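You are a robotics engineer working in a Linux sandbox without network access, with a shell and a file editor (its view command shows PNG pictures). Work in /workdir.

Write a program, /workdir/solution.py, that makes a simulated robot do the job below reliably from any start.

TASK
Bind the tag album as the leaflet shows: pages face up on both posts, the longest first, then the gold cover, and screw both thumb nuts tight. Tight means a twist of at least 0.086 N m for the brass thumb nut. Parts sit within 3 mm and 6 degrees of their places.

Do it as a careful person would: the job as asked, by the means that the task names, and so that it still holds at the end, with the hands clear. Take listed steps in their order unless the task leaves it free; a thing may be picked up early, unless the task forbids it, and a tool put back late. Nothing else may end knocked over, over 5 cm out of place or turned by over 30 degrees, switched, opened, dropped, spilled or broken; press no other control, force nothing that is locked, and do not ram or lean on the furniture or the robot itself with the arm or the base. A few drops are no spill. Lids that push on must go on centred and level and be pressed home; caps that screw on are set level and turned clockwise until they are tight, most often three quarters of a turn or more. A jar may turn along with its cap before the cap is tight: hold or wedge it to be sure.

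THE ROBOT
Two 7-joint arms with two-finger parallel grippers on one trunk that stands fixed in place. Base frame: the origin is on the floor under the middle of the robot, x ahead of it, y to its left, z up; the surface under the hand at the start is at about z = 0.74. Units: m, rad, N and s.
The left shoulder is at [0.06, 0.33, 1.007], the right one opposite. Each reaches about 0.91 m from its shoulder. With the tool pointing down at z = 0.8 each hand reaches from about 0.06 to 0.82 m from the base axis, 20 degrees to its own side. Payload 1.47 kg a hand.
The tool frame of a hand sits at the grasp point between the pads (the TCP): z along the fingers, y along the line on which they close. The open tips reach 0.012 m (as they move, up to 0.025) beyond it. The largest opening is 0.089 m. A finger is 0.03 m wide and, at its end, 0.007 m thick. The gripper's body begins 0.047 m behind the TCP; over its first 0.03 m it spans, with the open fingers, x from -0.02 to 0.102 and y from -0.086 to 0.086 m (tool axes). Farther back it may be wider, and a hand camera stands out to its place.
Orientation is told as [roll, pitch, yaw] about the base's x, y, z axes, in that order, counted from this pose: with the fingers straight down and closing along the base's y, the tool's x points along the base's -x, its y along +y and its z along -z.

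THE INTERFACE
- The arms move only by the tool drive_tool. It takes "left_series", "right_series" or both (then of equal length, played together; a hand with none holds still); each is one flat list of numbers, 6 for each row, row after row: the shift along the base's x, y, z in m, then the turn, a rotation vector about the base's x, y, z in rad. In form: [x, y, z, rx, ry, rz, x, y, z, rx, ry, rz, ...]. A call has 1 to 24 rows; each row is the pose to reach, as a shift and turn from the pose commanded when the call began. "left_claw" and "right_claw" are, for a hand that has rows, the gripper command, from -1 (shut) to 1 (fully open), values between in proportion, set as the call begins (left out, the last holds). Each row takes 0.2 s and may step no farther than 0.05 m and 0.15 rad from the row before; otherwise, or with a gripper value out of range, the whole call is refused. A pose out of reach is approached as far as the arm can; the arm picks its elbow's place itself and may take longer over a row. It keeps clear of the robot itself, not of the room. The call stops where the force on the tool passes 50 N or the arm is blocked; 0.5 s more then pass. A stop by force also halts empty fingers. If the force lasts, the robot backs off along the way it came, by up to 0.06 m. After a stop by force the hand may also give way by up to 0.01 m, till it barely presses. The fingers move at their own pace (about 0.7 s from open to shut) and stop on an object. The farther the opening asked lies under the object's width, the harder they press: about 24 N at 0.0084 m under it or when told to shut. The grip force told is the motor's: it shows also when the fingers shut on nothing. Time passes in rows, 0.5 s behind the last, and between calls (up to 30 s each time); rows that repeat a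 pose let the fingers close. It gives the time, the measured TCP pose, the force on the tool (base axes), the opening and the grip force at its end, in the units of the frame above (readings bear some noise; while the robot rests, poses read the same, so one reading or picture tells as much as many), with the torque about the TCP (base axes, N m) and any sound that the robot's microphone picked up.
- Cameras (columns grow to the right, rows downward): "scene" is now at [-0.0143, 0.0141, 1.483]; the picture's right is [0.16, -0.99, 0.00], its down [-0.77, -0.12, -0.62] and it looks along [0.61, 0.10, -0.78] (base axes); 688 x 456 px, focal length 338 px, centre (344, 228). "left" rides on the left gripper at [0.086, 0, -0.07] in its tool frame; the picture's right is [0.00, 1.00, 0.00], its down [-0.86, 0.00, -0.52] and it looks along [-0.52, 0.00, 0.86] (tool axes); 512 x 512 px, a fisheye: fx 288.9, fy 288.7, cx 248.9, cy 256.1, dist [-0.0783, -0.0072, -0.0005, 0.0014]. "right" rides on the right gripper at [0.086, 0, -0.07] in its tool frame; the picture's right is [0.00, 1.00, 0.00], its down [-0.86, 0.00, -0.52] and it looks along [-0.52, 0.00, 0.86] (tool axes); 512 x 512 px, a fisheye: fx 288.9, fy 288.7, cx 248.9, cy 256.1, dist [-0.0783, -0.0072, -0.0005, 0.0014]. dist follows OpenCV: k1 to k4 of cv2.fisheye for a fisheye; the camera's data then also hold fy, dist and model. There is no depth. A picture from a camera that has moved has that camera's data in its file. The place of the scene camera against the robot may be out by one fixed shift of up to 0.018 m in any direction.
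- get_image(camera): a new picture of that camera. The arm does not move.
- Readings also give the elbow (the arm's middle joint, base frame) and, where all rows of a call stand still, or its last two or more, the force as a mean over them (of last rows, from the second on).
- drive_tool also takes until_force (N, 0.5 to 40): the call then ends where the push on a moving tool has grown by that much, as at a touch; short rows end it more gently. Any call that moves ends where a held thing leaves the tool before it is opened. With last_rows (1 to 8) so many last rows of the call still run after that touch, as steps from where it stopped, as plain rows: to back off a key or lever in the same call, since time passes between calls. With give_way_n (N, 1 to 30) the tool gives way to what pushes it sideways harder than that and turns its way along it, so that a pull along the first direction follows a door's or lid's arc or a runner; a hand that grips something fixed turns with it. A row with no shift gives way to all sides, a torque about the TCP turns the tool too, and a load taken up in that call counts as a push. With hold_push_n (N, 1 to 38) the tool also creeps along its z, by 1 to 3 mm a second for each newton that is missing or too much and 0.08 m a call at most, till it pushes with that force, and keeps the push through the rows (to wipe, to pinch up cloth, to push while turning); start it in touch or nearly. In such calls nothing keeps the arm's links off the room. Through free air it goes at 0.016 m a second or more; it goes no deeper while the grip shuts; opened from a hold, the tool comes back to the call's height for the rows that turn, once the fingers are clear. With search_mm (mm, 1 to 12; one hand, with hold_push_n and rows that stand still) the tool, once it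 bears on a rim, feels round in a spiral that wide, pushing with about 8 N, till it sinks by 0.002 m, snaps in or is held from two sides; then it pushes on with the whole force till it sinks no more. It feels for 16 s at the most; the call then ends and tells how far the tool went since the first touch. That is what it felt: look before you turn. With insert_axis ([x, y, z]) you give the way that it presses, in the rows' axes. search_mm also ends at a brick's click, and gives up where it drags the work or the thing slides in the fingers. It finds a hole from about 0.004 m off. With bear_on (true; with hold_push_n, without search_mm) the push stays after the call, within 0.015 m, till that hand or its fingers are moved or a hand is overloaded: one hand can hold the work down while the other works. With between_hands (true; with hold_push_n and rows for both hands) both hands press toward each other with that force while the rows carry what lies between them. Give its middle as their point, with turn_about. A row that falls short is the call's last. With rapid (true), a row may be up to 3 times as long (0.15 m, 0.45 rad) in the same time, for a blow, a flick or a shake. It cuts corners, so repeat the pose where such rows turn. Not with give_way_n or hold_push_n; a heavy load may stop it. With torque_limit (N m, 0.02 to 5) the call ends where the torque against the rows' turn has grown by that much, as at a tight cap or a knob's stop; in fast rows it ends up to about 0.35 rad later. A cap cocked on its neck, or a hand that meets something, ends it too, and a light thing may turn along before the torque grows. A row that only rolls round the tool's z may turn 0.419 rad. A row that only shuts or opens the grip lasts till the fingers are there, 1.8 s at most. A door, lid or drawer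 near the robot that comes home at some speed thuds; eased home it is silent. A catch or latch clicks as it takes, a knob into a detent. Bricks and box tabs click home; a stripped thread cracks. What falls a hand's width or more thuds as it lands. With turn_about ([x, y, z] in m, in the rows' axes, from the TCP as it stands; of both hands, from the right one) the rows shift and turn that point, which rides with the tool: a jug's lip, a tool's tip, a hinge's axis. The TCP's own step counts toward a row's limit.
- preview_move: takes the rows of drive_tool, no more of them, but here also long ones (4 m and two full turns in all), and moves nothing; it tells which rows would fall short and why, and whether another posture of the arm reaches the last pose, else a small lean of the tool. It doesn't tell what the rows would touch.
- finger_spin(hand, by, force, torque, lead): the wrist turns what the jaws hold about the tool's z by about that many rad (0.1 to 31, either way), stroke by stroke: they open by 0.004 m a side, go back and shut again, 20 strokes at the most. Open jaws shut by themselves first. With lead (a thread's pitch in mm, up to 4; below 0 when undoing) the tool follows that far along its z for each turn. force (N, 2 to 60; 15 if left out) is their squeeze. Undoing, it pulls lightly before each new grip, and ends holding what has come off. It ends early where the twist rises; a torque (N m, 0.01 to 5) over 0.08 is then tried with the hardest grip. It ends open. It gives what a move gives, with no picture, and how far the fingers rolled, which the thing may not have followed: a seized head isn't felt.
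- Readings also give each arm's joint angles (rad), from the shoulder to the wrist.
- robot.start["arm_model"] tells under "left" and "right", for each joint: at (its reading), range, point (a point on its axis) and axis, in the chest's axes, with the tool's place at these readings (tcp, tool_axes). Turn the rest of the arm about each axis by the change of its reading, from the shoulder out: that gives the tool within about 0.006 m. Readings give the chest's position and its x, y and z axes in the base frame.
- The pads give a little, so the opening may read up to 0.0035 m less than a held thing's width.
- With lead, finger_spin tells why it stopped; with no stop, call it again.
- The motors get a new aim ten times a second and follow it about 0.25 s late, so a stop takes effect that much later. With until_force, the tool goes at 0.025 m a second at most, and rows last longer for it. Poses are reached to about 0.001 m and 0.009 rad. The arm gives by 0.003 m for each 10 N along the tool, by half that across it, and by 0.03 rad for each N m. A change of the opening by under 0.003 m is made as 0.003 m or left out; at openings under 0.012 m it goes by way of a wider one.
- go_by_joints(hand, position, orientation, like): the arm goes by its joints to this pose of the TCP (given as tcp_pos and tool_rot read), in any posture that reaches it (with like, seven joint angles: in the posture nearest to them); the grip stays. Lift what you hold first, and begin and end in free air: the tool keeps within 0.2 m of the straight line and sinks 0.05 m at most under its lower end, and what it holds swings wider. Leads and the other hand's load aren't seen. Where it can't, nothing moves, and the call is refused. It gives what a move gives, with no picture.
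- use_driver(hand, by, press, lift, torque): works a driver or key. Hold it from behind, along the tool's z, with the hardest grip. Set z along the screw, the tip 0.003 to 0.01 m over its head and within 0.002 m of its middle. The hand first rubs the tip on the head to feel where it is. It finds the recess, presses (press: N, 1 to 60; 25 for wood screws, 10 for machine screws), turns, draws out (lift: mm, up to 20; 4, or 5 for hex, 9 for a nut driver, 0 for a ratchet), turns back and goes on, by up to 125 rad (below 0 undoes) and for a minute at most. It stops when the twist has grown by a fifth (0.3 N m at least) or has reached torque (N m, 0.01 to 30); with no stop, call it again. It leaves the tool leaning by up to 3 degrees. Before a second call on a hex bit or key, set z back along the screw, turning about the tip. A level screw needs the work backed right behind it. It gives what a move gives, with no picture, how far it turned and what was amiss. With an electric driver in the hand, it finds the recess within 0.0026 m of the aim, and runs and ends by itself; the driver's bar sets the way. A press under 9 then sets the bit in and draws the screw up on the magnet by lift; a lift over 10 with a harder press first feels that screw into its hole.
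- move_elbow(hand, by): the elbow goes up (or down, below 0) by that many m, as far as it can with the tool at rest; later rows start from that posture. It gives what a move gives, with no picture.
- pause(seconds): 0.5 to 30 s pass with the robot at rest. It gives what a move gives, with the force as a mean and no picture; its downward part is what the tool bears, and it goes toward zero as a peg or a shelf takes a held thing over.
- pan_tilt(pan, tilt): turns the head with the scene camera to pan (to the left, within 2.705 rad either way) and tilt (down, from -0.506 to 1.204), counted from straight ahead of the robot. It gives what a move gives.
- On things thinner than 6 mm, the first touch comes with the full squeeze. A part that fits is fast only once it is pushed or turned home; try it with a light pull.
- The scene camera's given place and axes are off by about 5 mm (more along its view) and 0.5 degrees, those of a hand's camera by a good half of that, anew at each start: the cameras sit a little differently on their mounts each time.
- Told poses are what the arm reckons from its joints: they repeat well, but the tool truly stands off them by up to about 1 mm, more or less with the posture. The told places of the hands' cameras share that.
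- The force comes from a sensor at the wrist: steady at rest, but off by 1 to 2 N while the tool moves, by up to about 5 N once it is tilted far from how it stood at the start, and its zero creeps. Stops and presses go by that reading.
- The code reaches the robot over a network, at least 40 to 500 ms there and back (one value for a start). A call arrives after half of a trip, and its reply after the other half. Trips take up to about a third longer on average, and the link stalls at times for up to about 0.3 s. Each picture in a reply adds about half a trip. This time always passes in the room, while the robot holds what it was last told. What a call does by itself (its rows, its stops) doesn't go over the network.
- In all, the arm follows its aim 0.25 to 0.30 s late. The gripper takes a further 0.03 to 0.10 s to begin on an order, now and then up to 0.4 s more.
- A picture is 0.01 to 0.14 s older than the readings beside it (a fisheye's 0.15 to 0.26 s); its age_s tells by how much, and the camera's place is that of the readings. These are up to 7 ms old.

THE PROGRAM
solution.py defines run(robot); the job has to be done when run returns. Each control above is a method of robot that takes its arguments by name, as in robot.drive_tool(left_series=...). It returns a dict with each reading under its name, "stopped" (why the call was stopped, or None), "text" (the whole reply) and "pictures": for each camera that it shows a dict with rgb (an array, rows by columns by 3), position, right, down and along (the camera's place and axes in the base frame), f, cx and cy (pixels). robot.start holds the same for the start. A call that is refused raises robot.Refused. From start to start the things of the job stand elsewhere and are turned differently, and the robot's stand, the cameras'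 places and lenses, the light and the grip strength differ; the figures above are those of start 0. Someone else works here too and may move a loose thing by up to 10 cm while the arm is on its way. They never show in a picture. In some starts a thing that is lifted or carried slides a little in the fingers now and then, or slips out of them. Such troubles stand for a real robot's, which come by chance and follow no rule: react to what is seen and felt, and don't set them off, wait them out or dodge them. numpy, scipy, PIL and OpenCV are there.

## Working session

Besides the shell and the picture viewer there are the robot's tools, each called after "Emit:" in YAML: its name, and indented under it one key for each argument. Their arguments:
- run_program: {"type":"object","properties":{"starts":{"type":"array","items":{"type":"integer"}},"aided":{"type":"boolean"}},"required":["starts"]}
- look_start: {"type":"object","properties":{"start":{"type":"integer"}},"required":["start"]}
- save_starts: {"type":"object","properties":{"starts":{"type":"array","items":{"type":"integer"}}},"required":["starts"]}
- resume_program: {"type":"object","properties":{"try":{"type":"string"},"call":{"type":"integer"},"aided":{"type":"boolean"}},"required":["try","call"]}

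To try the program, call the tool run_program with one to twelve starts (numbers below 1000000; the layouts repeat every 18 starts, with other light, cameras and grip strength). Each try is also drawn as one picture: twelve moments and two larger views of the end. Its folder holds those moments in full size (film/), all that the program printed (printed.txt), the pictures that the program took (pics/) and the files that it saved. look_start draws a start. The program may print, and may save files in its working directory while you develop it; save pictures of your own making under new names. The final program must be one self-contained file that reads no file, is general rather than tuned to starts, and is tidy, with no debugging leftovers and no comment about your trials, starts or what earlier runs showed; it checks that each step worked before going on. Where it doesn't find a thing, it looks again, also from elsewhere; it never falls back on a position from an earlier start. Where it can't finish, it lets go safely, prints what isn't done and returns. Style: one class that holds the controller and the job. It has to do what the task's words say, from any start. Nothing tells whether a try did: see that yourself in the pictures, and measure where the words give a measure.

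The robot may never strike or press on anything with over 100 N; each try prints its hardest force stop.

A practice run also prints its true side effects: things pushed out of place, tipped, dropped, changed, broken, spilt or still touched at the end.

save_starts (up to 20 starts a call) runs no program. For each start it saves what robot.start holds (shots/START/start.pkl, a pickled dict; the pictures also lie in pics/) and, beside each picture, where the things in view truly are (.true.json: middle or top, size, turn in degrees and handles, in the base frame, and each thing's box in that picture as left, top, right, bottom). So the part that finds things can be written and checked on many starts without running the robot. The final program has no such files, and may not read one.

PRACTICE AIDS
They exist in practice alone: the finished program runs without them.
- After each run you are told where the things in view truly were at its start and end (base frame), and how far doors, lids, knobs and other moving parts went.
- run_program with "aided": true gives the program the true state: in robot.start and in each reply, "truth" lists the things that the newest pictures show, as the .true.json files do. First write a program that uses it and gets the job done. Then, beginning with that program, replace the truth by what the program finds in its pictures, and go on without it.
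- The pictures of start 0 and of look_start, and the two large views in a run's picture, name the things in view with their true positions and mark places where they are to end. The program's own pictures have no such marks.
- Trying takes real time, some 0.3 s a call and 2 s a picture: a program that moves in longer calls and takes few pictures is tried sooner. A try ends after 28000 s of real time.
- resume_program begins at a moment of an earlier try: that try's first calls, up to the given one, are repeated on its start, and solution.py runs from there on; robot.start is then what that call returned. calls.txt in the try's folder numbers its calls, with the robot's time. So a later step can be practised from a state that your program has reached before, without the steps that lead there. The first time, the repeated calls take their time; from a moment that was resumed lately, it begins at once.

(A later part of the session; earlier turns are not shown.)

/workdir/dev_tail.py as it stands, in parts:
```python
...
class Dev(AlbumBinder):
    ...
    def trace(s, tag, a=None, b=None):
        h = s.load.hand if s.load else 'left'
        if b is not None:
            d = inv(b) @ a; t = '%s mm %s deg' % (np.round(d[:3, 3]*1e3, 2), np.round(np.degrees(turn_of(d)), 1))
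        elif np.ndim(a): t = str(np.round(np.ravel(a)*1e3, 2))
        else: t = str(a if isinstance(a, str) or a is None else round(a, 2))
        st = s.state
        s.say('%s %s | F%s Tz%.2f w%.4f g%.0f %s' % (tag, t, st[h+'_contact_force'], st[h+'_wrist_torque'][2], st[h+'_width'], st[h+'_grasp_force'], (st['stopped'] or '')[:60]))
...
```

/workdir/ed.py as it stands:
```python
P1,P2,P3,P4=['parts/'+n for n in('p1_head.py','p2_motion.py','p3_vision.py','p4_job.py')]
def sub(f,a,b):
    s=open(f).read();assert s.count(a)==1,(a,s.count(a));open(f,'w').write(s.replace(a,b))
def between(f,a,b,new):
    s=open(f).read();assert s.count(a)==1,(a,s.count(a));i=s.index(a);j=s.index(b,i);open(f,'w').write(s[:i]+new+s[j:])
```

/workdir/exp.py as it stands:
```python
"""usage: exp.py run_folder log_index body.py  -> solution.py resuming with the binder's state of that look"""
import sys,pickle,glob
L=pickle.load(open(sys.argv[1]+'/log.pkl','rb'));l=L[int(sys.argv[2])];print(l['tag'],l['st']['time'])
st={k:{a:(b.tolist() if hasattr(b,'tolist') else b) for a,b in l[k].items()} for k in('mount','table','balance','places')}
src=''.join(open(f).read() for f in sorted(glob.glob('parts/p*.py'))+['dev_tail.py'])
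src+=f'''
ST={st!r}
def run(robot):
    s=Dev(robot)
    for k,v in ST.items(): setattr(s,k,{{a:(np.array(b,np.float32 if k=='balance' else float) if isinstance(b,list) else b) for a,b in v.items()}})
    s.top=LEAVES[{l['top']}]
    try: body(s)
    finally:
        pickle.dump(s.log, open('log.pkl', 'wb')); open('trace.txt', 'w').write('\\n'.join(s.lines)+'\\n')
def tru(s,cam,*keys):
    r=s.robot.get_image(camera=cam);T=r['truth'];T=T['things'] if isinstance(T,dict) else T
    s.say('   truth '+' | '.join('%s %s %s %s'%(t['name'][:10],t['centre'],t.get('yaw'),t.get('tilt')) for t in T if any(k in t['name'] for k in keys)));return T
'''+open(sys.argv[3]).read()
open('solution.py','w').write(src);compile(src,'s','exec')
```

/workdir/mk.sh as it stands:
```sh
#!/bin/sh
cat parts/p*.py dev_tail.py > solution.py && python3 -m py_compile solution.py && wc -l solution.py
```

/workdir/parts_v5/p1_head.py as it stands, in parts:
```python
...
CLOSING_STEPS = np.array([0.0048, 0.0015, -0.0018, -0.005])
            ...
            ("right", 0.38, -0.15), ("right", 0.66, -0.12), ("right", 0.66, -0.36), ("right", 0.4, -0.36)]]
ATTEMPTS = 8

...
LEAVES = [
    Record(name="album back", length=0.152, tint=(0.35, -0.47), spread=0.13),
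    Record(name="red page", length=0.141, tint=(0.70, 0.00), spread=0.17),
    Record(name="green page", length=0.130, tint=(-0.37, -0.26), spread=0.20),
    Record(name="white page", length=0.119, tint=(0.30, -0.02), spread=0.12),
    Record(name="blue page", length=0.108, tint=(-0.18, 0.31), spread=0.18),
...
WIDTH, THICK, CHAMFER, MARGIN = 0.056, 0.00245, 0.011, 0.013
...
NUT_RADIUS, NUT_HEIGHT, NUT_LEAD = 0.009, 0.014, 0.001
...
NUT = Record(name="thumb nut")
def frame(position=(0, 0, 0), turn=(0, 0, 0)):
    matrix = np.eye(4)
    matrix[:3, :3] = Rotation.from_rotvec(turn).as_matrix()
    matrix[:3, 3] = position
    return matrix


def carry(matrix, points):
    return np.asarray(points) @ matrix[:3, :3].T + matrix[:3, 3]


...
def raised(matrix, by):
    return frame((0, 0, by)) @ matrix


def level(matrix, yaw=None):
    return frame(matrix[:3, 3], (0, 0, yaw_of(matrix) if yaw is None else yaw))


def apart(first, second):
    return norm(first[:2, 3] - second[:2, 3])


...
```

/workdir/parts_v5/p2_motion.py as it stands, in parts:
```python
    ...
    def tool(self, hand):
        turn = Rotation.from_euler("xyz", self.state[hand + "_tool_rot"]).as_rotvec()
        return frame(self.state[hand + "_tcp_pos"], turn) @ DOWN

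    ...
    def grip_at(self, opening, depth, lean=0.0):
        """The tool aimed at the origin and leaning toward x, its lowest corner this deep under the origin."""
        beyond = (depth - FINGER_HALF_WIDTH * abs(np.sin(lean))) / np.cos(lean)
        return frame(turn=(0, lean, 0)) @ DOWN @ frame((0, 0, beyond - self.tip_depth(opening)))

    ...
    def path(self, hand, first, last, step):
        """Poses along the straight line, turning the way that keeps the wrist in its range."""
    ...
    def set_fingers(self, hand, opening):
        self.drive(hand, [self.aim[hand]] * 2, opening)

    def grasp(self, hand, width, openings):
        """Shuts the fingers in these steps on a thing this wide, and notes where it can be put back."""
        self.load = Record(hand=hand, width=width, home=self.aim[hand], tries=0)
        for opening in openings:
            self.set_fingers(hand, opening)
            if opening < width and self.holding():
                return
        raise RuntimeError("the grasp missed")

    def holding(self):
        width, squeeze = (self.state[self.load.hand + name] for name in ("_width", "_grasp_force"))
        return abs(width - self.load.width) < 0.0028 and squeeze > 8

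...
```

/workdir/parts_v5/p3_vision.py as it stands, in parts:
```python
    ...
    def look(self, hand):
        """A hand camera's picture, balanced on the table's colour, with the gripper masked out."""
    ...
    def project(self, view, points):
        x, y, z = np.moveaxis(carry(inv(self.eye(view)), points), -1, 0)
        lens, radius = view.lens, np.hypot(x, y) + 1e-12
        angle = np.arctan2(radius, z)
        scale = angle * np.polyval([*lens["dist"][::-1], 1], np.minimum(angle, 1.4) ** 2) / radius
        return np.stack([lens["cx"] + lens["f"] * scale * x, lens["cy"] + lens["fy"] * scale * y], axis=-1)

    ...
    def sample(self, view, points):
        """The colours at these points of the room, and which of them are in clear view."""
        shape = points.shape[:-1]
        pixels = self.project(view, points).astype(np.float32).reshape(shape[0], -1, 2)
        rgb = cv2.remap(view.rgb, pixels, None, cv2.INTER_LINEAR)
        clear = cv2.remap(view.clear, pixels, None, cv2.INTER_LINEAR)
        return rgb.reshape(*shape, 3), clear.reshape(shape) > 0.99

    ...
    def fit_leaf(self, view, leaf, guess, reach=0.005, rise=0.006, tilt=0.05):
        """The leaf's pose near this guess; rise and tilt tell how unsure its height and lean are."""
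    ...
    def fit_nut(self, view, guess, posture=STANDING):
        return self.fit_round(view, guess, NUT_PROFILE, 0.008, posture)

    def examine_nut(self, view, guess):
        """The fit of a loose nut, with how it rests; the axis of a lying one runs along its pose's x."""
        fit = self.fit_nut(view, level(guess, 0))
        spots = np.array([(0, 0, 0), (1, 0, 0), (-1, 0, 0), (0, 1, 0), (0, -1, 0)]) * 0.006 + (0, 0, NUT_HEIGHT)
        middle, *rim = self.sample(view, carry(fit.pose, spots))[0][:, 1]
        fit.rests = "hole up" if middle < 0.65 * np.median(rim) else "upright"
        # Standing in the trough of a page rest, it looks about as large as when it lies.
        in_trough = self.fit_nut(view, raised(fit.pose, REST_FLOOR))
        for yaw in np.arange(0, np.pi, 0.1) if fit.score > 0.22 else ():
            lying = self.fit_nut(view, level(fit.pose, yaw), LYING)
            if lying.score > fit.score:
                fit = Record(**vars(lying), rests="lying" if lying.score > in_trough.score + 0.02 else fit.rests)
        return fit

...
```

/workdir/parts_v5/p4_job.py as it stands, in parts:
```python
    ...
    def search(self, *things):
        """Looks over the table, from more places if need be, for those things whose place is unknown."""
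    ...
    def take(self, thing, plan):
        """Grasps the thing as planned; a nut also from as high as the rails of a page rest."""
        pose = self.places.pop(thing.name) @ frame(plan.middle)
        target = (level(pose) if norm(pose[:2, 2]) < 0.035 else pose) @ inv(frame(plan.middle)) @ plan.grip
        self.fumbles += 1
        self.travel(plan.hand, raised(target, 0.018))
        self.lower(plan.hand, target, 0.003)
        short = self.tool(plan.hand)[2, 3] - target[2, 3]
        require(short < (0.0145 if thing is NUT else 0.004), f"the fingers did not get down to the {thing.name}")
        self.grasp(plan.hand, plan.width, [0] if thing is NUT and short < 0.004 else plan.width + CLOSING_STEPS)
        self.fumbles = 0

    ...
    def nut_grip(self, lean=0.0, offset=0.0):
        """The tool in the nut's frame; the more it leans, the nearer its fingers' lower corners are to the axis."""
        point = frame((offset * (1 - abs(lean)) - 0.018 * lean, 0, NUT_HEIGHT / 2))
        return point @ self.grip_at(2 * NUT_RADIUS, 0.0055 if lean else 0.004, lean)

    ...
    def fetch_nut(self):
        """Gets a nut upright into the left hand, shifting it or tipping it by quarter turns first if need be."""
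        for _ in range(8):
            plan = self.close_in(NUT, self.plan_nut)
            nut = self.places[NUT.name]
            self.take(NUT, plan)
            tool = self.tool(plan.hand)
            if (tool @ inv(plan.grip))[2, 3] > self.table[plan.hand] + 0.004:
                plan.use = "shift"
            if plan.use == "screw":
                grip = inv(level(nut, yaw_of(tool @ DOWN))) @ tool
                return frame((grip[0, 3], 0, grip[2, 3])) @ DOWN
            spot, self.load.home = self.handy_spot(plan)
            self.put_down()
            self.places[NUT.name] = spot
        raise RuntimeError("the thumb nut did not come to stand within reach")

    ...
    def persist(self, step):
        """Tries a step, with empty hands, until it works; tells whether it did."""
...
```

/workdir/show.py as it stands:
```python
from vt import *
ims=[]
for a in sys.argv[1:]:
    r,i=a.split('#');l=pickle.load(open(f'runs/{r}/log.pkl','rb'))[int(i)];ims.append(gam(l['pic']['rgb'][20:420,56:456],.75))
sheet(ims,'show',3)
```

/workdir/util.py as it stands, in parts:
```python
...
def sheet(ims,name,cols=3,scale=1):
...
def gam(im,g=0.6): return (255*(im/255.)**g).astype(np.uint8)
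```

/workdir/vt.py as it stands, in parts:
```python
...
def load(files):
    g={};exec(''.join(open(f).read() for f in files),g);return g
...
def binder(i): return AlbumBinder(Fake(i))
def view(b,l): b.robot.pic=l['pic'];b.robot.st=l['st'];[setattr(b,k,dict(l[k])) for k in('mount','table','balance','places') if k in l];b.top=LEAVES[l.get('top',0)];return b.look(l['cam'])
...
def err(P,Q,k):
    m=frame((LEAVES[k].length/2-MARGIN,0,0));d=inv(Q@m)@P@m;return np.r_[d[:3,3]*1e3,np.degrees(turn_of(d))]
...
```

Emit:
resume_program:
  try: "031_start146"
  call: 378

```text
start 146: the program ran to its end; ended at 713 s after 1 calls; force stops 0; side effects: album red is still touched; album nut is still touched; picture: runs/038_start146/film.png
truly, at the start (base frame, m): album back middle [0.593, 0.024, 0.751], turned -114.0 degrees; red album page middle [0.481, -0.175, 0.757], turned -91.0 degrees; green album page middle [0.622, 0.199, 0.757], turned -87.0 degrees; white album page middle [0.45, 0.189, 0.757], turned -87.0 degrees; blue album page middle [0.653, -0.179, 0.757], turned -91.0 degrees; pink album page middle [0.536, 0.194, 0.757], turned -87.0 degrees; gold album cover middle [0.567, -0.177, 0.757], turned -91.0 degrees; brass thumb nut middle [0.375, 0.003, 0.747], turned 29.0 degrees; brass thumb nut middle [0.706, -0.008, 0.747], turned -177.0 degrees; page rest middle [0.536, 0.194, 0.748], turned -87.0 degrees; page rest middle [0.567, -0.177, 0.748], turned -91.0 degrees; white joy topper middle [0.505, -0.34, 0.765], turned -90.0 degrees
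truly, at the end (base frame, m): album back middle [0.594, 0.026, 0.751], turned -114.0 degrees; red album page middle [0.597, 0.031, 0.744], turned -114.0 degrees; green album page middle [0.599, 0.036, 0.746], turned -114.0 degrees; white album page middle [0.601, 0.041, 0.749], turned -114.0 degrees; blue album page middle [0.604, 0.047, 0.751], turned -114.0 degrees; pink album page middle [0.606, 0.051, 0.754], turned -113.0 degrees; gold album cover middle [0.608, 0.057, 0.756], turned -114.0 degrees; brass thumb nut middle [0.635, 0.077, 0.764], turned -140.0 degrees; brass thumb nut middle [0.604, 0.091, 0.769], turned 90.0 degrees; page rest middle [0.536, 0.194, 0.748], turned -87.0 degrees; page rest middle [0.567, -0.177, 0.748], turned -91.0 degrees; album leaflet middle [0.86, -0.064, 0.873], turned -87.0 degrees; thick rainbow tag middle [0.655, -0.307, 0.763], turned -90.0 degrees; rainbow trimmings board middle [0.59, -0.34, 0.751], turned -90.0 degrees
step 0.1 (0, 0.0007, 0) turn -2.15 L[603.5  91.1 787.5] FL[1.5, 3.3, -1.6] FR[-1.9, -1.4, 12.1]
```

```bash
cd /workdir && ./mk.sh; for r in runs/023_* runs/031_*; do awk '/nut set/{s=$0; sub(/.*nut set /,"",s); sub(/ mm.*/,"",s)} /pushes/{p=$0; sub(/.*pushes /,"",p); sub(/ Tz.*/,"",p); getline n; while(n !~ /stroke|pushes|SETBACK/) getline n; sub(/.*stroke /,"",n); sub(/ w0.*/,"",n); print s, p, "->", n}' $r/trace.txt | sed "s/  */ /g; s/^/${r##*start} /" ; done | grep -v "^141.*pushes" | cut -c1-130
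```

```text
1044 solution.py
127 [-0.23 0.41 -1.6 ] [ 2.72 -1.84 -0.44] | F[0.7, -0.5, 0.0] -> 2.15 | F[0.2, 2.8, -0.1] Tz0.00
127 [ 0.02 0.26 -1.05] [ 2.39 -2.42 -1.07] | F[0.4, -1.1, 0.4] -> 2.15 | F[-0.5, 2.3, 0.2] Tz-0.01
128 [ 0.5 0.54 -2.23] [ 2.83 -2.16 -0.66] | F[-0.5, -0.5, -0.3] -> 2.15 | F[1.6, 2.1, -0.7] Tz0.00
128 [ 0.34 0.57 -1.74] [ 2.65 -2.21 -0.44] | F[0.3, -0.6, -0.3] -> 2.15 | F[1.5, 2.3, -0.6] Tz0.01
129 [ 0.16 0.37 -1.9 ] [ 3.13 -1.05 -0.02] | F[-0.1, 0.0, -0.5] -> 2.15 | F[-0.5, 1.7, -0.4] Tz0.01
129 [ 0.06 0.32 -2.29] [ 2.98 -1.89 -0.23] | F[0.3, -0.3, -0.5] -> 2.15 | F[-0.3, 3.0, -0.4] Tz0.02
130 [ 0.22 0.66 -1.55] [ 3.31 -1.79 -0.07] | F[0.3, -0.2, -0.2] -> 2.15 | F[-0.8, 1.8, -0.5] Tz0.01
130 [ 0.02 0.2 -1.32] [ 2.73 -1.8 -0.19] | F[0.0, -0.2, -0.5] -> 2.15 | F[-0.9, 2.9, -0.1] Tz0.00
131 [-0.16 0.33 -1.71] [ 2.47 -2.28 -0.81] | F[0.1, -0.8, -0.9] -> 2.14 | F[-1.4, 1.4, -0.8] Tz-0.01
131 [-0.21 -0.2 -1.7 ] [ 3.08 -2. -0.31] | F[0.1, -0.3, -0.8] -> 2.15 | F[-2.3, 1.2, -0.2] Tz0.00
132 [ 0.29 0.2 -1.51] [ 2.8 -1.96 -0.67] | F[0.5, -0.7, -0.7] -> 2.15 | F[-0.7, 3.2, 0.0] Tz0.00
132 [ 0.56 0.61 -2.04] [ 3.01 -1.86 -0.13] | F[0.8, -0.2, -0.3] -> 2.15 | F[0.6, -0.1, -0.9] Tz0.02
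133 [ 0.21 0.33 -2.18] [ 1.82 -2.83 -1.01] | F[0.3, -1.0, -0.4] -> 2.15 | F[-0.7, 1.8, -0.4] Tz0.00
133 [ 0.17 0.16 -1.56] [ 1.91 -3.03 -1.11] | F[0.3, -1.1, -0.1] -> 2.15 | F[-2.1, -1.2, 0.0] Tz-0.01
134 [-0.09 0.27 -1.54] [ 2.38 -2.43 -1. ] | F[0.1, -1.0, -0.1] -> 2.15 | F[-1.5, 2.1, -0.3] Tz0.02
134 [ 0.66 0.38 -1.8 ] [ 3.03 -1.79 -0.34] | F[0.2, -0.3, -0.2] -> 2.15 | F[-1.8, 3.8, 0.4] Tz0.03
135 [ 0.31 0.36 -1.37] [ 2.62 -2.61 0.44] | F[-2.2, 0.0, 0.4] -> 2.15 | F[-1.1, 0.0, -0.4] Tz0.01
135 [ 0.18 -0.42 -1.59] [ 3.39 -2.77 -1.26] | F[-0.1, -1.3, -0.5] -> 2.15 | F[-2.8, 1.8, 0.3] Tz-0.01
136 [ 0.47 0.28 -1.17] [ 2.35 -2.53 -0.94] | F[0.8, -0.8, -0.6] -> 2.15 | F[-1.2, 1.6, -0.3] Tz0.02
136 [-0.1 -0.07 -1.28] [ 2.12 -2.48 -0.85] | F[1.4, -0.6, -0.6] -> 2.15 | F[-1.8, 0.2, -0.7] Tz0.00
138 [ 0.23 0.33 -1.66] [ 3.01 -1.91 -0.2 ] | F[0.1, -0.2, -0.2] -> 2.15 | F[-0.4, 0.4, -0.5] Tz0.00
138 [ 0.11 0.11 -2.12] [ 3.4 -1.4 0.3] | F[0.4, 0.3, -0.3] -> 2.16 | F[-0.5, 3.7, 0.4] Tz0.00
139 [ 0.07 0.36 -1.6 ] [ 2.09 -3.21 -1.25] | F[-0.2, -1.3, 0.1] -> 2.15 | F[-0.6, 2.0, 0.2] Tz0.03
139 [ 0.38 -0.26 -1.64] [ 1.74 -3.27 -1.48] | F[0.0, -1.5, -0.3] -> 2.15 | F[-1.0, 2.3, 0.5] Tz0.01
140 [ 1.09 0.6 -1.38] [ 1.69 -3. -1.7 ] | F[0.0, -1.7, -0.9] -> 2.15 | F[-0.7, 1.0, -0.7] Tz-0.02
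140 [-0.12 -0.47 -1.2 ] [ 1.49 -3.22 -1.71] | F[0.3, -1.7, -0.4] -> 2.15 | F[-2.5, 1.0, 0.0] Tz0.02
141 [-0.03 0.17 -1.91] [ 2.69 -1.74 -0.7 ] | F[-0.1, -0.7, -0.1] -> 2.15 | F[0.0, 0.6, -0.9] Tz-0.01
142 [-0.06 0.1 -3.23] [ 2.7 -2.29 -0.7 ] | F[0.6, -0.7, 0.1] -> 2.15 | F[-0.5, 2.9, 0.0] Tz0.00
142 [-0.09 0.52 -1.66] [ 2.6 -2.09 -0.49] | F[0.8, -0.5, 0.1] -> 2.15 | F[-0.9, 2.4, -0.2] Tz0.01
143 [-0. 0.01 -1.52] [ 2.87 -2.14 -0.83] | F[0.6, -0.8, -0.4] -> 2.15 | F[1.2, -0.3, -0.5] Tz-0.03
143 [ 0.46 0.35 -1.47] [ 2.17 -2.54 -0.83] | F[1.1, -0.8, -0.4] -> 2.15 | F[0.9, 2.2, -0.5] Tz-0.01
144 [-0.14 -0.06 -2.62] [ 2.75 -2.25 1.2 ] | F[-1.5, 0.5, 1.3] -> 2.15 | F[-0.4, 3.0, 0.6] Tz0.01
144 [ 1. 0.24 -2.47] [ 3.09 -1.91 0.06] | F[0.4, 0.3, 0.4] -> 2.15 | F[-3.8, 6.3, 3.9] Tz0.03
145 [-0.11 -0.3 -2.1 ] [ 2.46 -1.86 -0.69] | F[0.1, -0.7, -0.4] -> 2.15 | F[-0.5, 2.9, -0.6] Tz0.01
145 [ 0.24 0.42 -2.61] [ 2.76 -2.15 -0.37] | F[0.5, -0.4, -0.3] -> 2.15 | F[-1.8, 3.6, 0.1] Tz0.01
146 [ 0.15 0.36 -2.32] [ 2.44 -1.82 -0.6 ] | F[0.1, -0.7, -1.1] -> 2.16 | F[0.8, 2.3, -0.4] Tz0.01
146 [-0.37 0.29 -2.92] [-0.01 -2.84 -2.81] | F[-0.6, -2.8, -0.2] -> 1.0 | F[-1.0, -0.4, -1.7] Tz-0.09
147 [ 0.25 0.08 -3.03] [ 2.74 -1.52 -0.61] | F[-0.1, -0.6, -0.5] -> 2.15 | F[-0.7, 2.4, -0.9] Tz0.00
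147 [ 0.48 0.53 -1.91] [ 2.6 -2.2 -0.59] | F[0.0, -0.6, -0.2] -> 2.15 | F[-0.5, 3.0, -1.1] Tz0.01
148 [ 0.42 0.28 -2.14] [ 2.95 -1.32 -0.29] | F[0.2, -0.4, -1.4] -> 2.15 | F[-0.3, 2.1, -1.3] Tz0.01
148 [ 0.27 0.32 -1.31] [ 3.03 -1.55 -0.02] | F[0.2, -0.1, -1.2] -> 2.15 | F[-0.5, 2.2, -1.0] Tz0.00
149 [-0.04 -0.06 -2.29] [ 2.74 -2.12 -0.45] | F[0.4, -0.4, -0.2] -> 2.15 | F[-0.5, 3.6, -0.4] Tz0.00
149 [ 0.75 -0.61 -2.26] [ 3.42 -2.18 -0.81] | F[0.9, -0.7, -0.2] -> 2.15 | F[-1.6, 2.8, -0.1] Tz-0.01
150 [ 0.16 0.62 -2.19] [-0.6 -3.91 -2.8 ] | F[0.0, -2.8, -0.4] -> 2.15 | F[1.2, 3.4, -1.8] Tz0.01
150 [ 0.11 0.15 -2.88] [ 2.13 -2.75 -1.07] | F[0.4, -1.1, -0.7] -> 2.15 | F[-0.9, 4.3, 0.4] Tz0.02
```

```bash
cd /workdir && export OMP_NUM_THREADS=1 OPENBLAS_NUM_THREADS=1 && cat > t33.py <<'E'
from vt import *
import re,os
out=[]
for r in sorted(glob.glob('runs/0*')):
    if not os.path.exists(r+'/log.pkl') or not os.path.exists(r+'/trace.txt') or int(r[5:8])<15: continue
    log=pickle.load(open(r+'/log.pkl','rb'));b=binder(int(r.split('start')[1]))
    L=open(r+'/trace.txt').read().splitlines()
    for i,l in enumerate(L):
        if 'take thumb nut' in l and 'note thumb nut (' in L[i-1]:
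            k=int(re.search(r'#(\d+)',L[i-1])[1]);p=[float(x) for x in re.findall(r'-?\d+\.\d*(?:e[-+]\d+)?',L[i-1].split('array')[1])]
            if 'mount' not in log[k]: continue
            v=view(b,log[k]);f=b.fit_nut(v,frame(p));e=b.examine_nut(v,frame(p))
            out.append(dict(r=r[5:],k=k,l=log[k],pose=f.pose,rests=e.rests,kind='hover',score=f.score,escore=e.score))
    for k,l in enumerate(log):
        if 'set_nut' in l['tag'] and 'mount' in l and l['st']['left_width']>.015:
            v=view(b,l);guess=v.tool@inv(b.nut_grip())
            f=max((b.fit_nut(v,raised(guess,-s)) for s in np.arange(0,.009,.001)),key=lambda f:f.score-20*apart(f.pose,guess))
            out.append(dict(r=r[5:],k=k,l=l,pose=f.pose,rests='?',kind='held',score=f.score,escore=0))
pickle.dump(out,open('/tmp/nuts.pkl','wb'))
from collections import Counter;print(Counter((o['kind'],o['rests']) for o in out))
E
time python3 t33.py
cat > t34.py <<'E'
from vt import *
D=pickle.load(open('/tmp/nuts.pkl','rb'));b=binder(0)
def feat(b,v,pose):
    a=np.linspace(0,2*np.pi,16,endpoint=False)
    P=[[(r*np.cos(t),r*np.sin(t),NUT_HEIGHT) for r in np.arange(0,.0066,.0003)] for t in a]
    g=b.sample(v,carry(pose,P))[0][...,1]
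    beyond=np.maximum.accumulate(g[:,::-1],axis=1)[:,::-1]
    q=((g+3)/(beyond+3)).min(axis=1)
    return np.median(q),np.percentile(q,75)
for kind in('hover','held'):
    R=[]
    for o in D:
        if o['kind']!=kind or (o['rests']=='lying' and o['pose'][2,3]<.745): continue
        v=view(b,o['l']);x,y=b.project(v,carry(o['pose'],(0,0,.007))).astype(int);h=30 if kind=='hover' else 40
        R.append((feat(b,v,o['pose']),o,cv2.resize(gam(np.pad(o['l']['pic']['rgb'],((40,40),(40,40),(0,0)))[y+40-h:y+40+h,x+40-h:x+40+h],.7),(100,100),interpolation=cv2.INTER_CUBIC)))
    R.sort(key=lambda t:t[0][0]);print(kind,len(R),' '.join('%.2f/%.2f%s'%(*t[0],t[1]['rests'][0]) for t in R[:60 if kind=='hover' else 14]))
    ims=[cv2.putText(t[2].copy(),'%.2f %s'%(t[0][0],t[1]['rests'][0]),(2,12),0,.45,(255,255,255)) for t in R[:60 if kind=='hover' else 12]]
    if kind=='hover': A=ims
sheet(A+ims,'show',12)
E
python3 t34.py
```

```text
Counter({('hover', 'upright'): 195, ('hover', 'lying'): 111, ('held', '?'): 50, ('hover', 'hole up'): 31})
hover 228 0.12/0.13h 0.18/0.19l 0.19/0.23h 0.20/0.22h 0.21/0.25h 0.23/0.29h 0.24/0.26h 0.26/0.31h 0.26/0.30h 0.26/0.30h 0.27/0.35h 0.27/0.41h 0.27/0.32h 0.30/0.47h 0.30/0.36h 0.33/0.39h 0.34/0.43h 0.35/0.40h 0.35/0.45h 0.35/0.41h 0.36/0.36h 0.36/0.36h 0.36/0.43h 0.36/0.40h 0.37/0.42h 0.38/0.47u 0.40/0.55h 0.41/0.42h 0.41/0.47h 0.41/0.58u 0.42/0.59u 0.42/0.54u 0.42/0.65u 0.44/0.50h 0.44/0.45h 0.45/0.51u 0.46/0.48h 0.47/0.53u 0.53/0.74u 0.57/0.62h 0.59/0.66u 0.60/0.70u 0.63/0.79u 0.76/0.86l 0.77/0.83u 0.83/0.92u 0.83/0.94u 0.85/0.90u 0.85/0.94u 0.86/0.97u 0.86/0.96u 0.87/0.97u 0.87/0.97u 0.87/0.93u 0.87/0.94u 0.87/0.96u 0.87/0.96u 0.88/0.95u 0.88/0.95u 0.88/0.93u
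held 50 0.09/0.14? 0.10/0.13? 0.11/0.14? 0.11/0.16? 0.11/0.14? 0.75/0.94? 0.82/0.98? 0.83/0.99? 0.83/0.98? 0.84/1.00? 0.84/0.95? 0.84/1.00? 0.85/0.97? 0.85/0.95?
real	3m25.253s
user	3m12.469s
sys	0m3.126s
```

View /workdir/my/show.png

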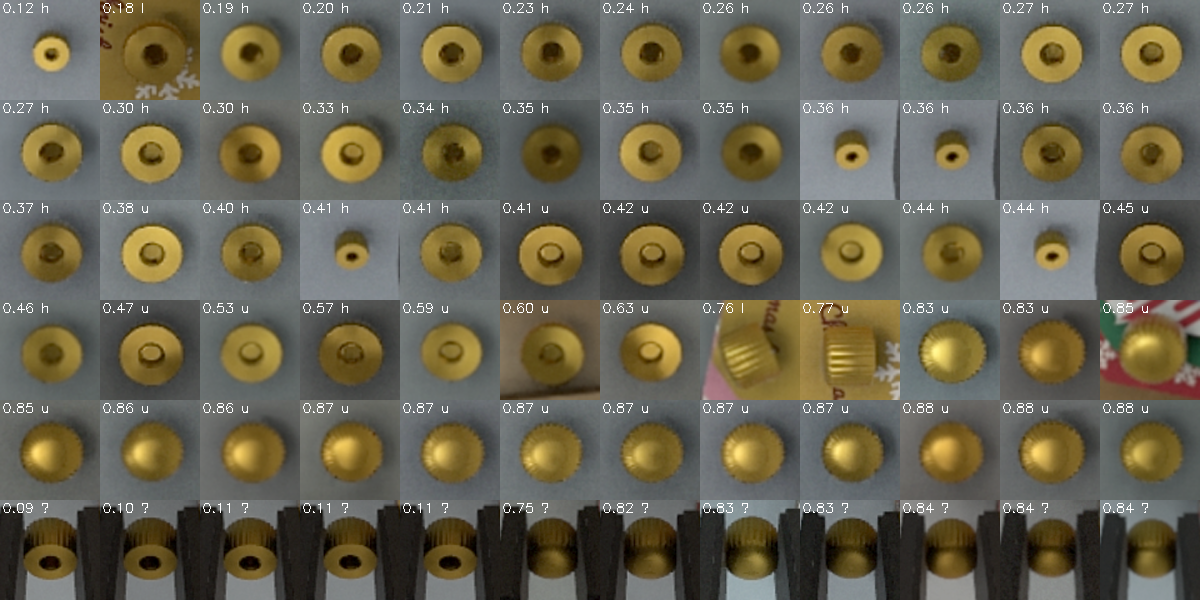

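```bash
cd /workdir && export OMP_NUM_THREADS=1 OPENBLAS_NUM_THREADS=1 && cat > /tmp/e.py <<'E'
from ed import *
if 'def hollowness' not in open(P3).read():
    between(P3,"    def examine_nut(self, view, guess):","        # Standing in the trough",'''    def hollowness(self, view, nut):
        """How deep the brightness dips on the way in from the rim of the nut's top: little on its dome, much at its hole."""
        spokes = [[(radius * np.cos(angle), radius * np.sin(angle), NUT_HEIGHT) for radius in np.linspace(0.0063, 0, 22)]
                  for angle in np.linspace(0, 2 * np.pi, 16, endpoint=False)]
        light = self.sample(view, carry(nut, spokes))[0][..., 1] + 3
        return 1 - np.median((light / np.maximum.accumulate(light, axis=1)).min(axis=1))

    def examine_nut(self, view, guess):
        """The fit of a loose nut, with how it rests; the axis of a lying one runs along its pose's x."""
        fit = self.fit_nut(view, level(guess, 0))
        fit.rests = "hole up" if self.hollowness(view, fit.pose) > 0.27 else "upright"
''')
    sub(P3,'''"""How deep the brightness dips on the way in from the rim of the nut's top: little on its dome, much at its hole."""
        spokes = [[(radius * np.cos(angle), radius * np.sin(angle), NUT_HEIGHT) for radius in np.linspace(0.0063, 0, 22)]
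                  for angle in np.linspace(0, 2 * np.pi, 16, endpoint=False)]
''','''"""How far the light dips from the rim of a nut's top inward: little on its dome, much at its hole."""
        angles, radii = np.linspace(0, 2 * np.pi, 16, endpoint=False), np.linspace(0.0063, 0, 22)
        spokes = [[(r * np.cos(angle), r * np.sin(angle), NUT_HEIGHT) for r in radii] for angle in angles]
''')
    between(P2,"    def grasp(self, hand, width, openings):","        raise RuntimeError(\"the grasp missed\")",'''    def grasp(self, hand, widths, openings):
        """Shuts the fingers in these steps on a thing of one of these widths, and notes where it can be put back."""
        self.load = Record(hand=hand, width=widths[0], home=self.aim[hand], tries=0)
        for opening in openings:
            self.set_fingers(hand, opening)
            self.load.width = min(widths, key=lambda width: abs(width - self.state[hand + "_width"]))
            if opening < self.load.width and self.holding():
                return
''')
    sub(P4,'''        self.grasp(plan.hand, plan.width, [0] if thing is NUT and short < 0.004 else plan.width + CLOSING_STEPS)
''','''        openings = [0] if thing is NUT and short < 0.004 else plan.width + CLOSING_STEPS
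        self.grasp(plan.hand, (2 * NUT_RADIUS, NUT_HEIGHT) if thing is NUT else (WIDTH,), openings)
''')
    sub(P4,'''            if (tool @ inv(plan.grip))[2, 3] > self.table[plan.hand] + 0.004:
                plan.use = "shift"
''','''            if self.load.width != plan.width or (tool @ inv(plan.grip))[2, 3] > self.table[plan.hand] + 0.004:
                plan.use = "shift"
            if plan.use == "screw" and self.hollowness(self.look(plan.hand), nut) > 0.6:
                plan.use = "tip"
''')
    sub(P1,"ATTEMPTS = 8","ATTEMPTS = 12")
E
PYTHONPATH=. python3 /tmp/e.py && ./mk.sh && cat > t35.py <<'E'
from vt import *
D=pickle.load(open('/tmp/nuts.pkl','rb'));b=binder(0)
for kind,e in(('held',.002),('hover',.0005)):
    R=[]
    for o in D:
        if o['kind']!=kind or o['rests']=='lying': continue
        v=view(b,o['l']);h=[b.hollowness(v,o['pose']@frame((x*e,y*e/2,0))) for x in(0,-1,1) for y in(0,-1,1)];R.append((h[0],min(h),max(h)))
    R=np.array(R);m=R[:,0]>.3;print(kind,'holes',m.sum(),np.sort(R[m,1])[:6],'domes',(~m).sum(),np.sort(R[~m,2])[-8:])
E
python3 t35.py; grep -B3 -A6 "SETBACK the white" runs/031_start150/trace.txt | cut -c1-170; python3 show.py 031_start150#23 031_start150#24 031_start150#29
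```

```text
1053 solution.py
held holes 5 [0.48 0.51 0.52 0.54 0.55] domes 45 [0.32 0.33 0.33 0.34 0.34 0.34 0.37 0.37]
hover holes 42 [0.33 0.36 0.4  0.41 0.42 0.45] domes 184 [0.16 0.17 0.17 0.18 0.18 0.19 0.19 0.29]
 197.5 #23 note white page (array([0.5509, 0.0669, 0.7586]), array([-96.6,   0.2]))
 197.5 take white page left  x0.043 lean 0.20
 206.6 took None | F[-0.3, -0.2, 0.2] Tz0.02 w0.0560 g20 
 209.9 #24 SETBACK the white page is not where it was expected
 216.1    drive left gap [-0.5  0.7 -2.6] {'until_force': 4.0} F[-0.3, -0.4, 0.7] stopped in row 13 (left hand): the force on the tool changed by as much as was asked; th
 236.9 #27 note white page (array([0.5521, 0.0698, 0.7619]), array([-96.7,   0.2]))
 244.0 #28 note white page (array([0.5518, 0.067 , 0.7588]), array([-96.6,   0.6]))
 244.0 take white page left  x0.043 lean 0.20
 253.1 took None | F[-0.2, -0.4, 0.4] Tz0.01 w0.0560 g20 
 256.6 slid [ 0.15 -0.01 -0.1 ] mm [-0.  -0.1  0.2] deg | F[-0.4, -0.2, -0.2] Tz0.02 w0.0560 g20 
```

View /workdir/my/show.png

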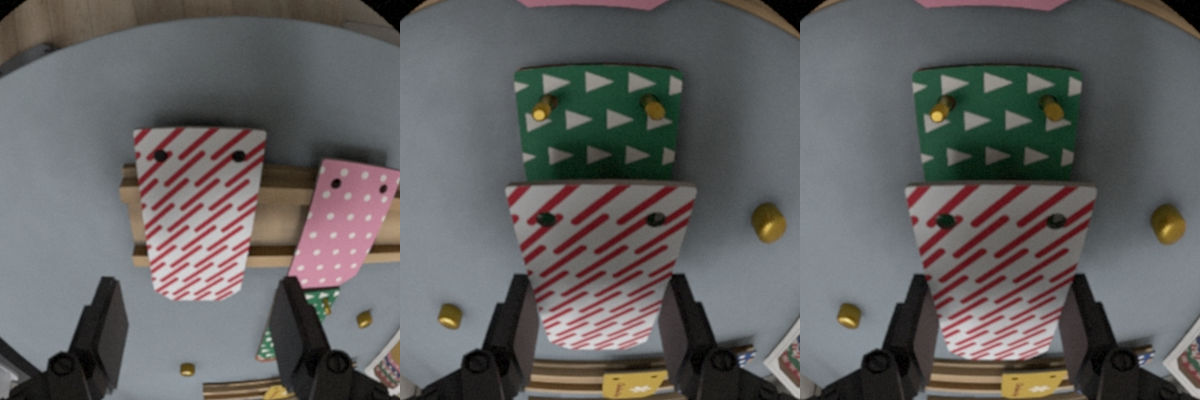

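```bash
cd /workdir && export OMP_NUM_THREADS=1 OPENBLAS_NUM_THREADS=1 && sed -i 's/self.look(plan.hand), nut) > 0.6:/self.look(plan.hand), nut) > 0.45:/' parts/p4_job.py && ./mk.sh && cat > t36.py <<'E'
from vt import *
import re
for r in sorted(glob.glob('runs/031_*')+glob.glob('runs/023_*')):
    log=pickle.load(open(r+'/log.pkl','rb'));b=binder(int(r.split('start')[1]));T=open(r+'/trace.txt').read();out=[]
    for k,l in enumerate(log):
        if 'held_leaf' in l['tag']:
            leaf=LEAVES[l['top']+1];v=view(b,l);z=v.tool[:3,2];lean=np.arccos(min(1,-z[2]))*np.sign(v.tool[2,0]);lean=round(lean,1)
            grip=frame((leaf.length/2-MARGIN,0,0))@b.grip_at(WIDTH,THICK+.004,lean);g=v.tool@inv(grip)
            F=[b.fit_leaf(v,leaf,g,reach,.004,.08) for reach in(.004,)]
            if not F[0] or F[0].quality<.85 or F[0].spine<5:
                F.append(b.fit_leaf(v,leaf,g,.009,.004,.08))
                out.append('#%d %s %s'%(k,leaf.name[:5],[f and '%.2f/%d/%d %s'%(f.quality,f.edges.seen,f.spine,np.round(err(f.pose,g,l['top']+1),0) if f.quality<.8 else '') for f in F]))
    print(r[5:],*out)
E
python3 t36.py
```

```text
1053 solution.py
023_start127
023_start128
023_start129
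023_start130
023_start131
023_start132 #24 white ['0.75/16/5 [ 1.  0. -0.  1. -1.  1.]', '0.94/18/5 ']
023_start133
023_start134
023_start135 #25 white ['0.78/18/5 [-0.  0.  1.  0. -2. -0.]', '0.89/18/5 ']
023_start136
023_start137
023_start138
031_start139
031_start140
031_start141
031_start142
031_start143 #20 green ['0.70/20/5 [ 0.  0. -2.  1.  1.  0.]', '1.00/20/5 ']
031_start144
031_start145
031_start146
031_start147
031_start148
031_start149 #33 pink  ['0.85/13/5 ', '0.85/13/5 ']
031_start150 #24 white ['0.69/16/5 [ 1.  0. -0.  0. -0.  0.]', '0.75/16/5 [ 0. -1. -0. -2. -0. -1.]']
```

```bash
cd /workdir && grep -E " (550\.5|975\.8) " runs/031_start141/calls.txt; cat > e14.py <<'E'
def body(s):
    s.places.pop(NUT.name,None)
    s.load=Record(hand='left',width=.018,home=None,tries=0)
    print('fastened',s.persist(partial(s.fasten,-1)));s.persist(s.stand_clear)
E
python3 exp.py runs/031_start141 47 e14.py
```

```text
295 550.5 s drive_tool
514 975.8 s drive_tool
fetch_nut/close_in 541.8
```

Emit:
resume_program:
  try: "031_start141"
  call: 295

```text
start 141: the program ran to its end; ended at 859 s after 187 calls; force stops 0; side effects: none; picture: runs/039_start141/film.png
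truly, at the start (base frame, m): album back middle [0.535, -0.054, 0.751], turned -105.0 degrees; red album page middle [0.454, -0.267, 0.757], turned -87.0 degrees; green album page middle [0.636, 0.105, 0.757], turned -92.0 degrees; white album page middle [0.465, 0.111, 0.757], turned -92.0 degrees; blue album page middle [0.626, -0.257, 0.757], turned -87.0 degrees; pink album page middle [0.551, 0.108, 0.757], turned -92.0 degrees; gold album cover middle [0.54, -0.262, 0.757], turned -87.0 degrees; brass thumb nut middle [0.636, 0.007, 0.747], turned -127.0 degrees; brass thumb nut middle [0.62, -0.062, 0.747], turned -88.0 degrees; page rest middle [0.54, -0.262, 0.748], turned -87.0 degrees; white joy topper middle [0.505, -0.44, 0.765], turned -90.0 degrees; rainbow trimmings board middle [0.59, -0.44, 0.751], turned -90.0 degrees; silver jewel middle [0.58, -0.48, 0.765], turned -90.0 degrees; thick rainbow tag middle [0.655, -0.407, 0.763], turned -90.0 degrees; page rest middle [0.551, 0.108, 0.748], turned -92.0 degrees; berry sprig middle [0.635, -0.479, 0.765], turned -90.0 degrees
truly, at the end (base frame, m): album back middle [0.534, -0.048, 0.751], turned -103.0 degrees; red album page middle [0.536, -0.042, 0.744], turned -103.0 degrees; green album page middle [0.537, -0.036, 0.746], turned -102.0 degrees; white album page middle [0.538, -0.031, 0.749], turned -102.0 degrees; blue album page middle [0.539, -0.026, 0.751], turned -103.0 degrees; pink album page middle [0.54, -0.02, 0.753], turned -103.0 degrees; gold album cover middle [0.541, -0.015, 0.756], turned -103.0 degrees; brass thumb nut middle [0.565, 0.01, 0.764], turned 77.0 degrees; brass thumb nut middle [0.532, 0.017, 0.764], turned -94.0 degrees; white joy topper middle [0.505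, -0.44, 0.765], turned -90.0 degrees; silver jewel middle [0.58, -0.48, 0.765], turned -90.0 degrees; rainbow trimmings board middle [0.59, -0.44, 0.751], turned -90.0 degrees; berry sprig middle [0.635, -0.479, 0.765], turned -90.0 degrees; page rest middle [0.54, -0.262, 0.748], turned -87.0 degrees; thick rainbow tag middle [0.655, -0.407, 0.763], turned -90.0 degrees; fir sprig middle [0.69, -0.478, 0.765], turned -90.0 degrees
fastened True
```

Emit:
resume_program:
  try: "031_start141"
  call: 514

```text
start 141: the program ran to its end; ended at 1302 s after 193 calls; force stops 0; side effects: none; picture: runs/040_start141/film.png
truly, at the start (base frame, m): album back middle [0.535, -0.054, 0.751], turned -105.0 degrees; red album page middle [0.454, -0.267, 0.757], turned -87.0 degrees; green album page middle [0.636, 0.105, 0.757], turned -92.0 degrees; white album page middle [0.465, 0.111, 0.757], turned -92.0 degrees; blue album page middle [0.626, -0.257, 0.757], turned -87.0 degrees; pink album page middle [0.551, 0.108, 0.757], turned -92.0 degrees; gold album cover middle [0.54, -0.262, 0.757], turned -87.0 degrees; brass thumb nut middle [0.636, 0.007, 0.747], turned -127.0 degrees; brass thumb nut middle [0.62, -0.062, 0.747], turned -88.0 degrees; page rest middle [0.54, -0.262, 0.748], turned -87.0 degrees; white joy topper middle [0.505, -0.44, 0.765], turned -90.0 degrees; rainbow trimmings board middle [0.59, -0.44, 0.751], turned -90.0 degrees; silver jewel middle [0.58, -0.48, 0.765], turned -90.0 degrees; thick rainbow tag middle [0.655, -0.407, 0.763], turned -90.0 degrees; page rest middle [0.551, 0.108, 0.748], turned -92.0 degrees; berry sprig middle [0.635, -0.479, 0.765], turned -90.0 degrees
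truly, at the end (base frame, m): album back middle [0.53, -0.047, 0.751], turned -104.0 degrees; red album page middle [0.531, -0.042, 0.744], turned -104.0 degrees; green album page middle [0.533, -0.036, 0.746], turned -104.0 degrees; white album page middle [0.534, -0.031, 0.749], turned -104.0 degrees; blue album page middle [0.536, -0.026, 0.751], turned -104.0 degrees; pink album page middle [0.537, -0.02, 0.753], turned -104.0 degrees; gold album cover middle [0.537, -0.015, 0.756], turned -105.0 degrees; brass thumb nut middle [0.562, 0.009, 0.764], turned 76.0 degrees; brass thumb nut middle [0.529, 0.018, 0.764], turned -93.0 degrees; white joy topper middle [0.505, -0.44, 0.765], turned -90.0 degrees; silver jewel middle [0.58, -0.48, 0.765], turned -90.0 degrees; rainbow trimmings board middle [0.59, -0.44, 0.751], turned -90.0 degrees; berry sprig middle [0.635, -0.479, 0.765], turned -90.0 degrees; page rest middle [0.54, -0.262, 0.748], turned -87.0 degrees; thick rainbow tag middle [0.655, -0.407, 0.763], turned -90.0 degrees; fir sprig middle [0.69, -0.478, 0.765], turned -90.0 degrees
fastened True
```

```bash
cd /workdir && ./mk.sh; for R in $(ls -d runs/* | tail -2); do echo $R; awk '!/stroke/ || /stopped/' $R/trace.txt | grep -v -E "drive (left|right) gap|note" | sed 's/stopped in row.*//' | cut -c1-130; done
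```

```text
1053 solution.py
runs/039_start141
 580.4 take thumb nut left tip x0.007 lean 0.00
 587.1 took None | F[-0.4, 0.0, 0.0] Tz0.00 w0.0182 g28 
 602.0 take thumb nut left tip x0.006 lean 0.00
 609.0 took None | F[0.0, -0.1, 0.6] Tz0.00 w0.0182 g28 
 623.3 take thumb nut left screw x0.000 lean 0.00
 629.4 took None | F[-0.3, 0.1, 0.0] Tz0.00 w0.0175 g28 
 633.7 nut carried q0.92 s0.62 [0.   0.17 0.  ] mm [-0.  0. -0.] deg | F[-0.6, 0.0, -0.3] Tz0.00 w0.0175 g28 
 639.4 nut set [-0.39 -0.08 -1.83] mm [0.1 0.  0.1] deg | F[-0.4, -0.1, 0.2] Tz0.00 w0.0175 g28 
 655.7 pushes [ 2.33 -2.45 -0.95] | F[-0.3, -0.9, -0.2] Tz0.00 w0.0175 g28 
 835.1 stroke 34.19 | F[-1.5, -0.6, -0.5] Tz-0.06 w0.0175 g27 
 848.1 stroke 34.2 | F[-0.5, -0.1, -0.4] Tz-0.06 w0.0175 g28 
runs/040_start141
1004.0 take thumb nut left tip x0.006 lean 0.00
1011.2 took None | F[-0.5, 0.1, -0.2] Tz0.01 w0.0175 g28 
1025.6 take thumb nut left tip x0.006 lean 0.00
1032.9 took None | F[-0.7, 0.0, -0.3] Tz0.02 w0.0175 g28 
1047.7 take thumb nut left tip x0.006 lean 0.00
1054.8 took None | F[-0.5, 0.2, -0.3] Tz0.01 w0.0175 g28 
1069.2 take thumb nut left screw x0.000 lean 0.00
1075.1 took None | F[-0.5, 0.1, -0.6] Tz0.01 w0.0182 g28 
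1079.8 nut carried q0.94 s0.63 [-0.17  0.17 -0.  ] mm [ 0. -0.  0.] deg | F[-0.5, 0.2, -1.1] Tz0.01 w0.0182 g28 
1085.4 nut set [-0.01  0.88 -2.22] mm [ 0.1 -0.  -0.1] deg | F[-0.3, 0.2, -0.6] Tz0.01 w0.0175 g28 
1101.8 pushes [ 2.61 -2.27 -0.7 ] | F[-0.1, -0.7, -1.2] Tz0.00 w0.0175 g28 
1281.4 stroke 34.22 | F[-1.0, -0.1, -0.9] Tz-0.02 w0.0182 g28 
1291.1 stroke 34.31 | F[-0.6, 0.5, -0.9] Tz-0.04 w0.0175 g28 
```

```bash
cd /workdir; rm -rf parts_v6; cp -r parts parts_v6; for s in 144 146 150 139; do echo $s; grep stroke runs/031_start$s/trace.txt | tail -7 | cut -c1-125; done
```

```text
144
 803.2 stroke 29.86 | F[-0.6, -0.3, 1.0] Tz-0.03 w0.0176 g26 
 810.5 stroke 31.03 | F[-0.2, -0.1, 0.8] Tz-0.03 w0.0176 g26 
 817.3 stroke 32.18 | F[-0.5, 0.3, 0.9] Tz-0.03 w0.0179 g26 
 824.1 stroke 33.34 | F[-0.2, 0.0, 3.6] Tz-0.02 w0.0179 g26 
 831.2 stroke 34.16 | F[-0.6, -0.6, 0.8] Tz-0.04 w0.0176 g26 stopped in row 5 (left hand): the torque grew by the amount 
 846.2 stroke 34.51 | F[-0.6, 0.1, 0.9] Tz-0.10 w0.0179 g26 stopped in row 5 (left hand): the torque grew by the amount 
 847.9 stroke 34.76 | F[-0.3, 0.4, 1.0] Tz0.06 w0.0176 g27 
146
 874.2 stroke 30.95 | F[-1.6, 0.5, -0.4] Tz-0.03 w0.0179 g20 
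 880.8 stroke 32.11 | F[0.4, 0.2, -0.1] Tz-0.03 w0.0175 g21 
 886.8 stroke 33.26 | F[0.0, 0.2, -0.3] Tz-0.03 w0.0179 g21 
 892.8 stroke 34.41 | F[0.1, -0.4, -0.4] Tz-0.03 w0.0179 g21 
 899.1 stroke 35.42 | F[-0.4, -0.4, -0.1] Tz-0.09 w0.0179 g20 stopped in row 5 (left hand): the torque grew by the amount 
 910.5 stroke 35.66 | F[-0.7, 0.9, -0.3] Tz-0.07 w0.0179 g21 stopped in row 3 (left hand): the torque grew by the amount 
 912.0 stroke 35.91 | F[0.7, 0.7, 0.3] Tz0.06 w0.0175 g20 
150
 897.5 stroke 29.85 | F[0.4, -0.5, 0.0] Tz-0.01 w0.0179 g21 
 903.5 stroke 31.01 | F[-1.6, 0.1, 0.0] Tz-0.01 w0.0179 g21 
 909.3 stroke 32.16 | F[0.5, -0.8, -0.2] Tz-0.01 w0.0176 g21 
 914.9 stroke 33.32 | F[0.5, 0.0, -0.2] Tz-0.01 w0.0179 g20 
 920.5 stroke 34.13 | F[-0.9, -0.3, -0.3] Tz-0.06 w0.0176 g21 stopped in row 5 (left hand): the torque grew by the amount 
 930.4 stroke 34.21 | F[0.3, 0.0, 0.0] Tz-0.03 w0.0176 g21 stopped in row 3 (left hand): the torque grew by the amount 
 931.8 stroke 34.46 | F[0.3, -0.6, -0.1] Tz0.09 w0.0179 g21 
139
 778.6 stroke 29.85 | F[-0.1, -1.0, 0.3] Tz-0.02 w0.0177 g23 
 785.0 stroke 31.01 | F[-0.4, -0.7, 0.1] Tz-0.01 w0.0177 g23 
 791.4 stroke 32.16 | F[-0.2, -0.9, 0.0] Tz-0.01 w0.0177 g24 
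 798.0 stroke 33.32 | F[-0.9, -0.6, -0.2] Tz-0.01 w0.0177 g23 
 804.5 stroke 34.22 | F[-2.0, -1.0, 0.0] Tz-0.13 w0.0177 g23 stopped in row 5 (left hand): the torque grew by the amount 
 814.9 stroke 34.29 | F[-1.1, -1.2, -0.1] Tz-0.09 w0.0177 g23 stopped in row 3 (left hand): the torque grew by the amount 
 816.5 stroke 34.54 | F[0.9, -1.1, 0.3] Tz0.14 w0.0177 g23 
```

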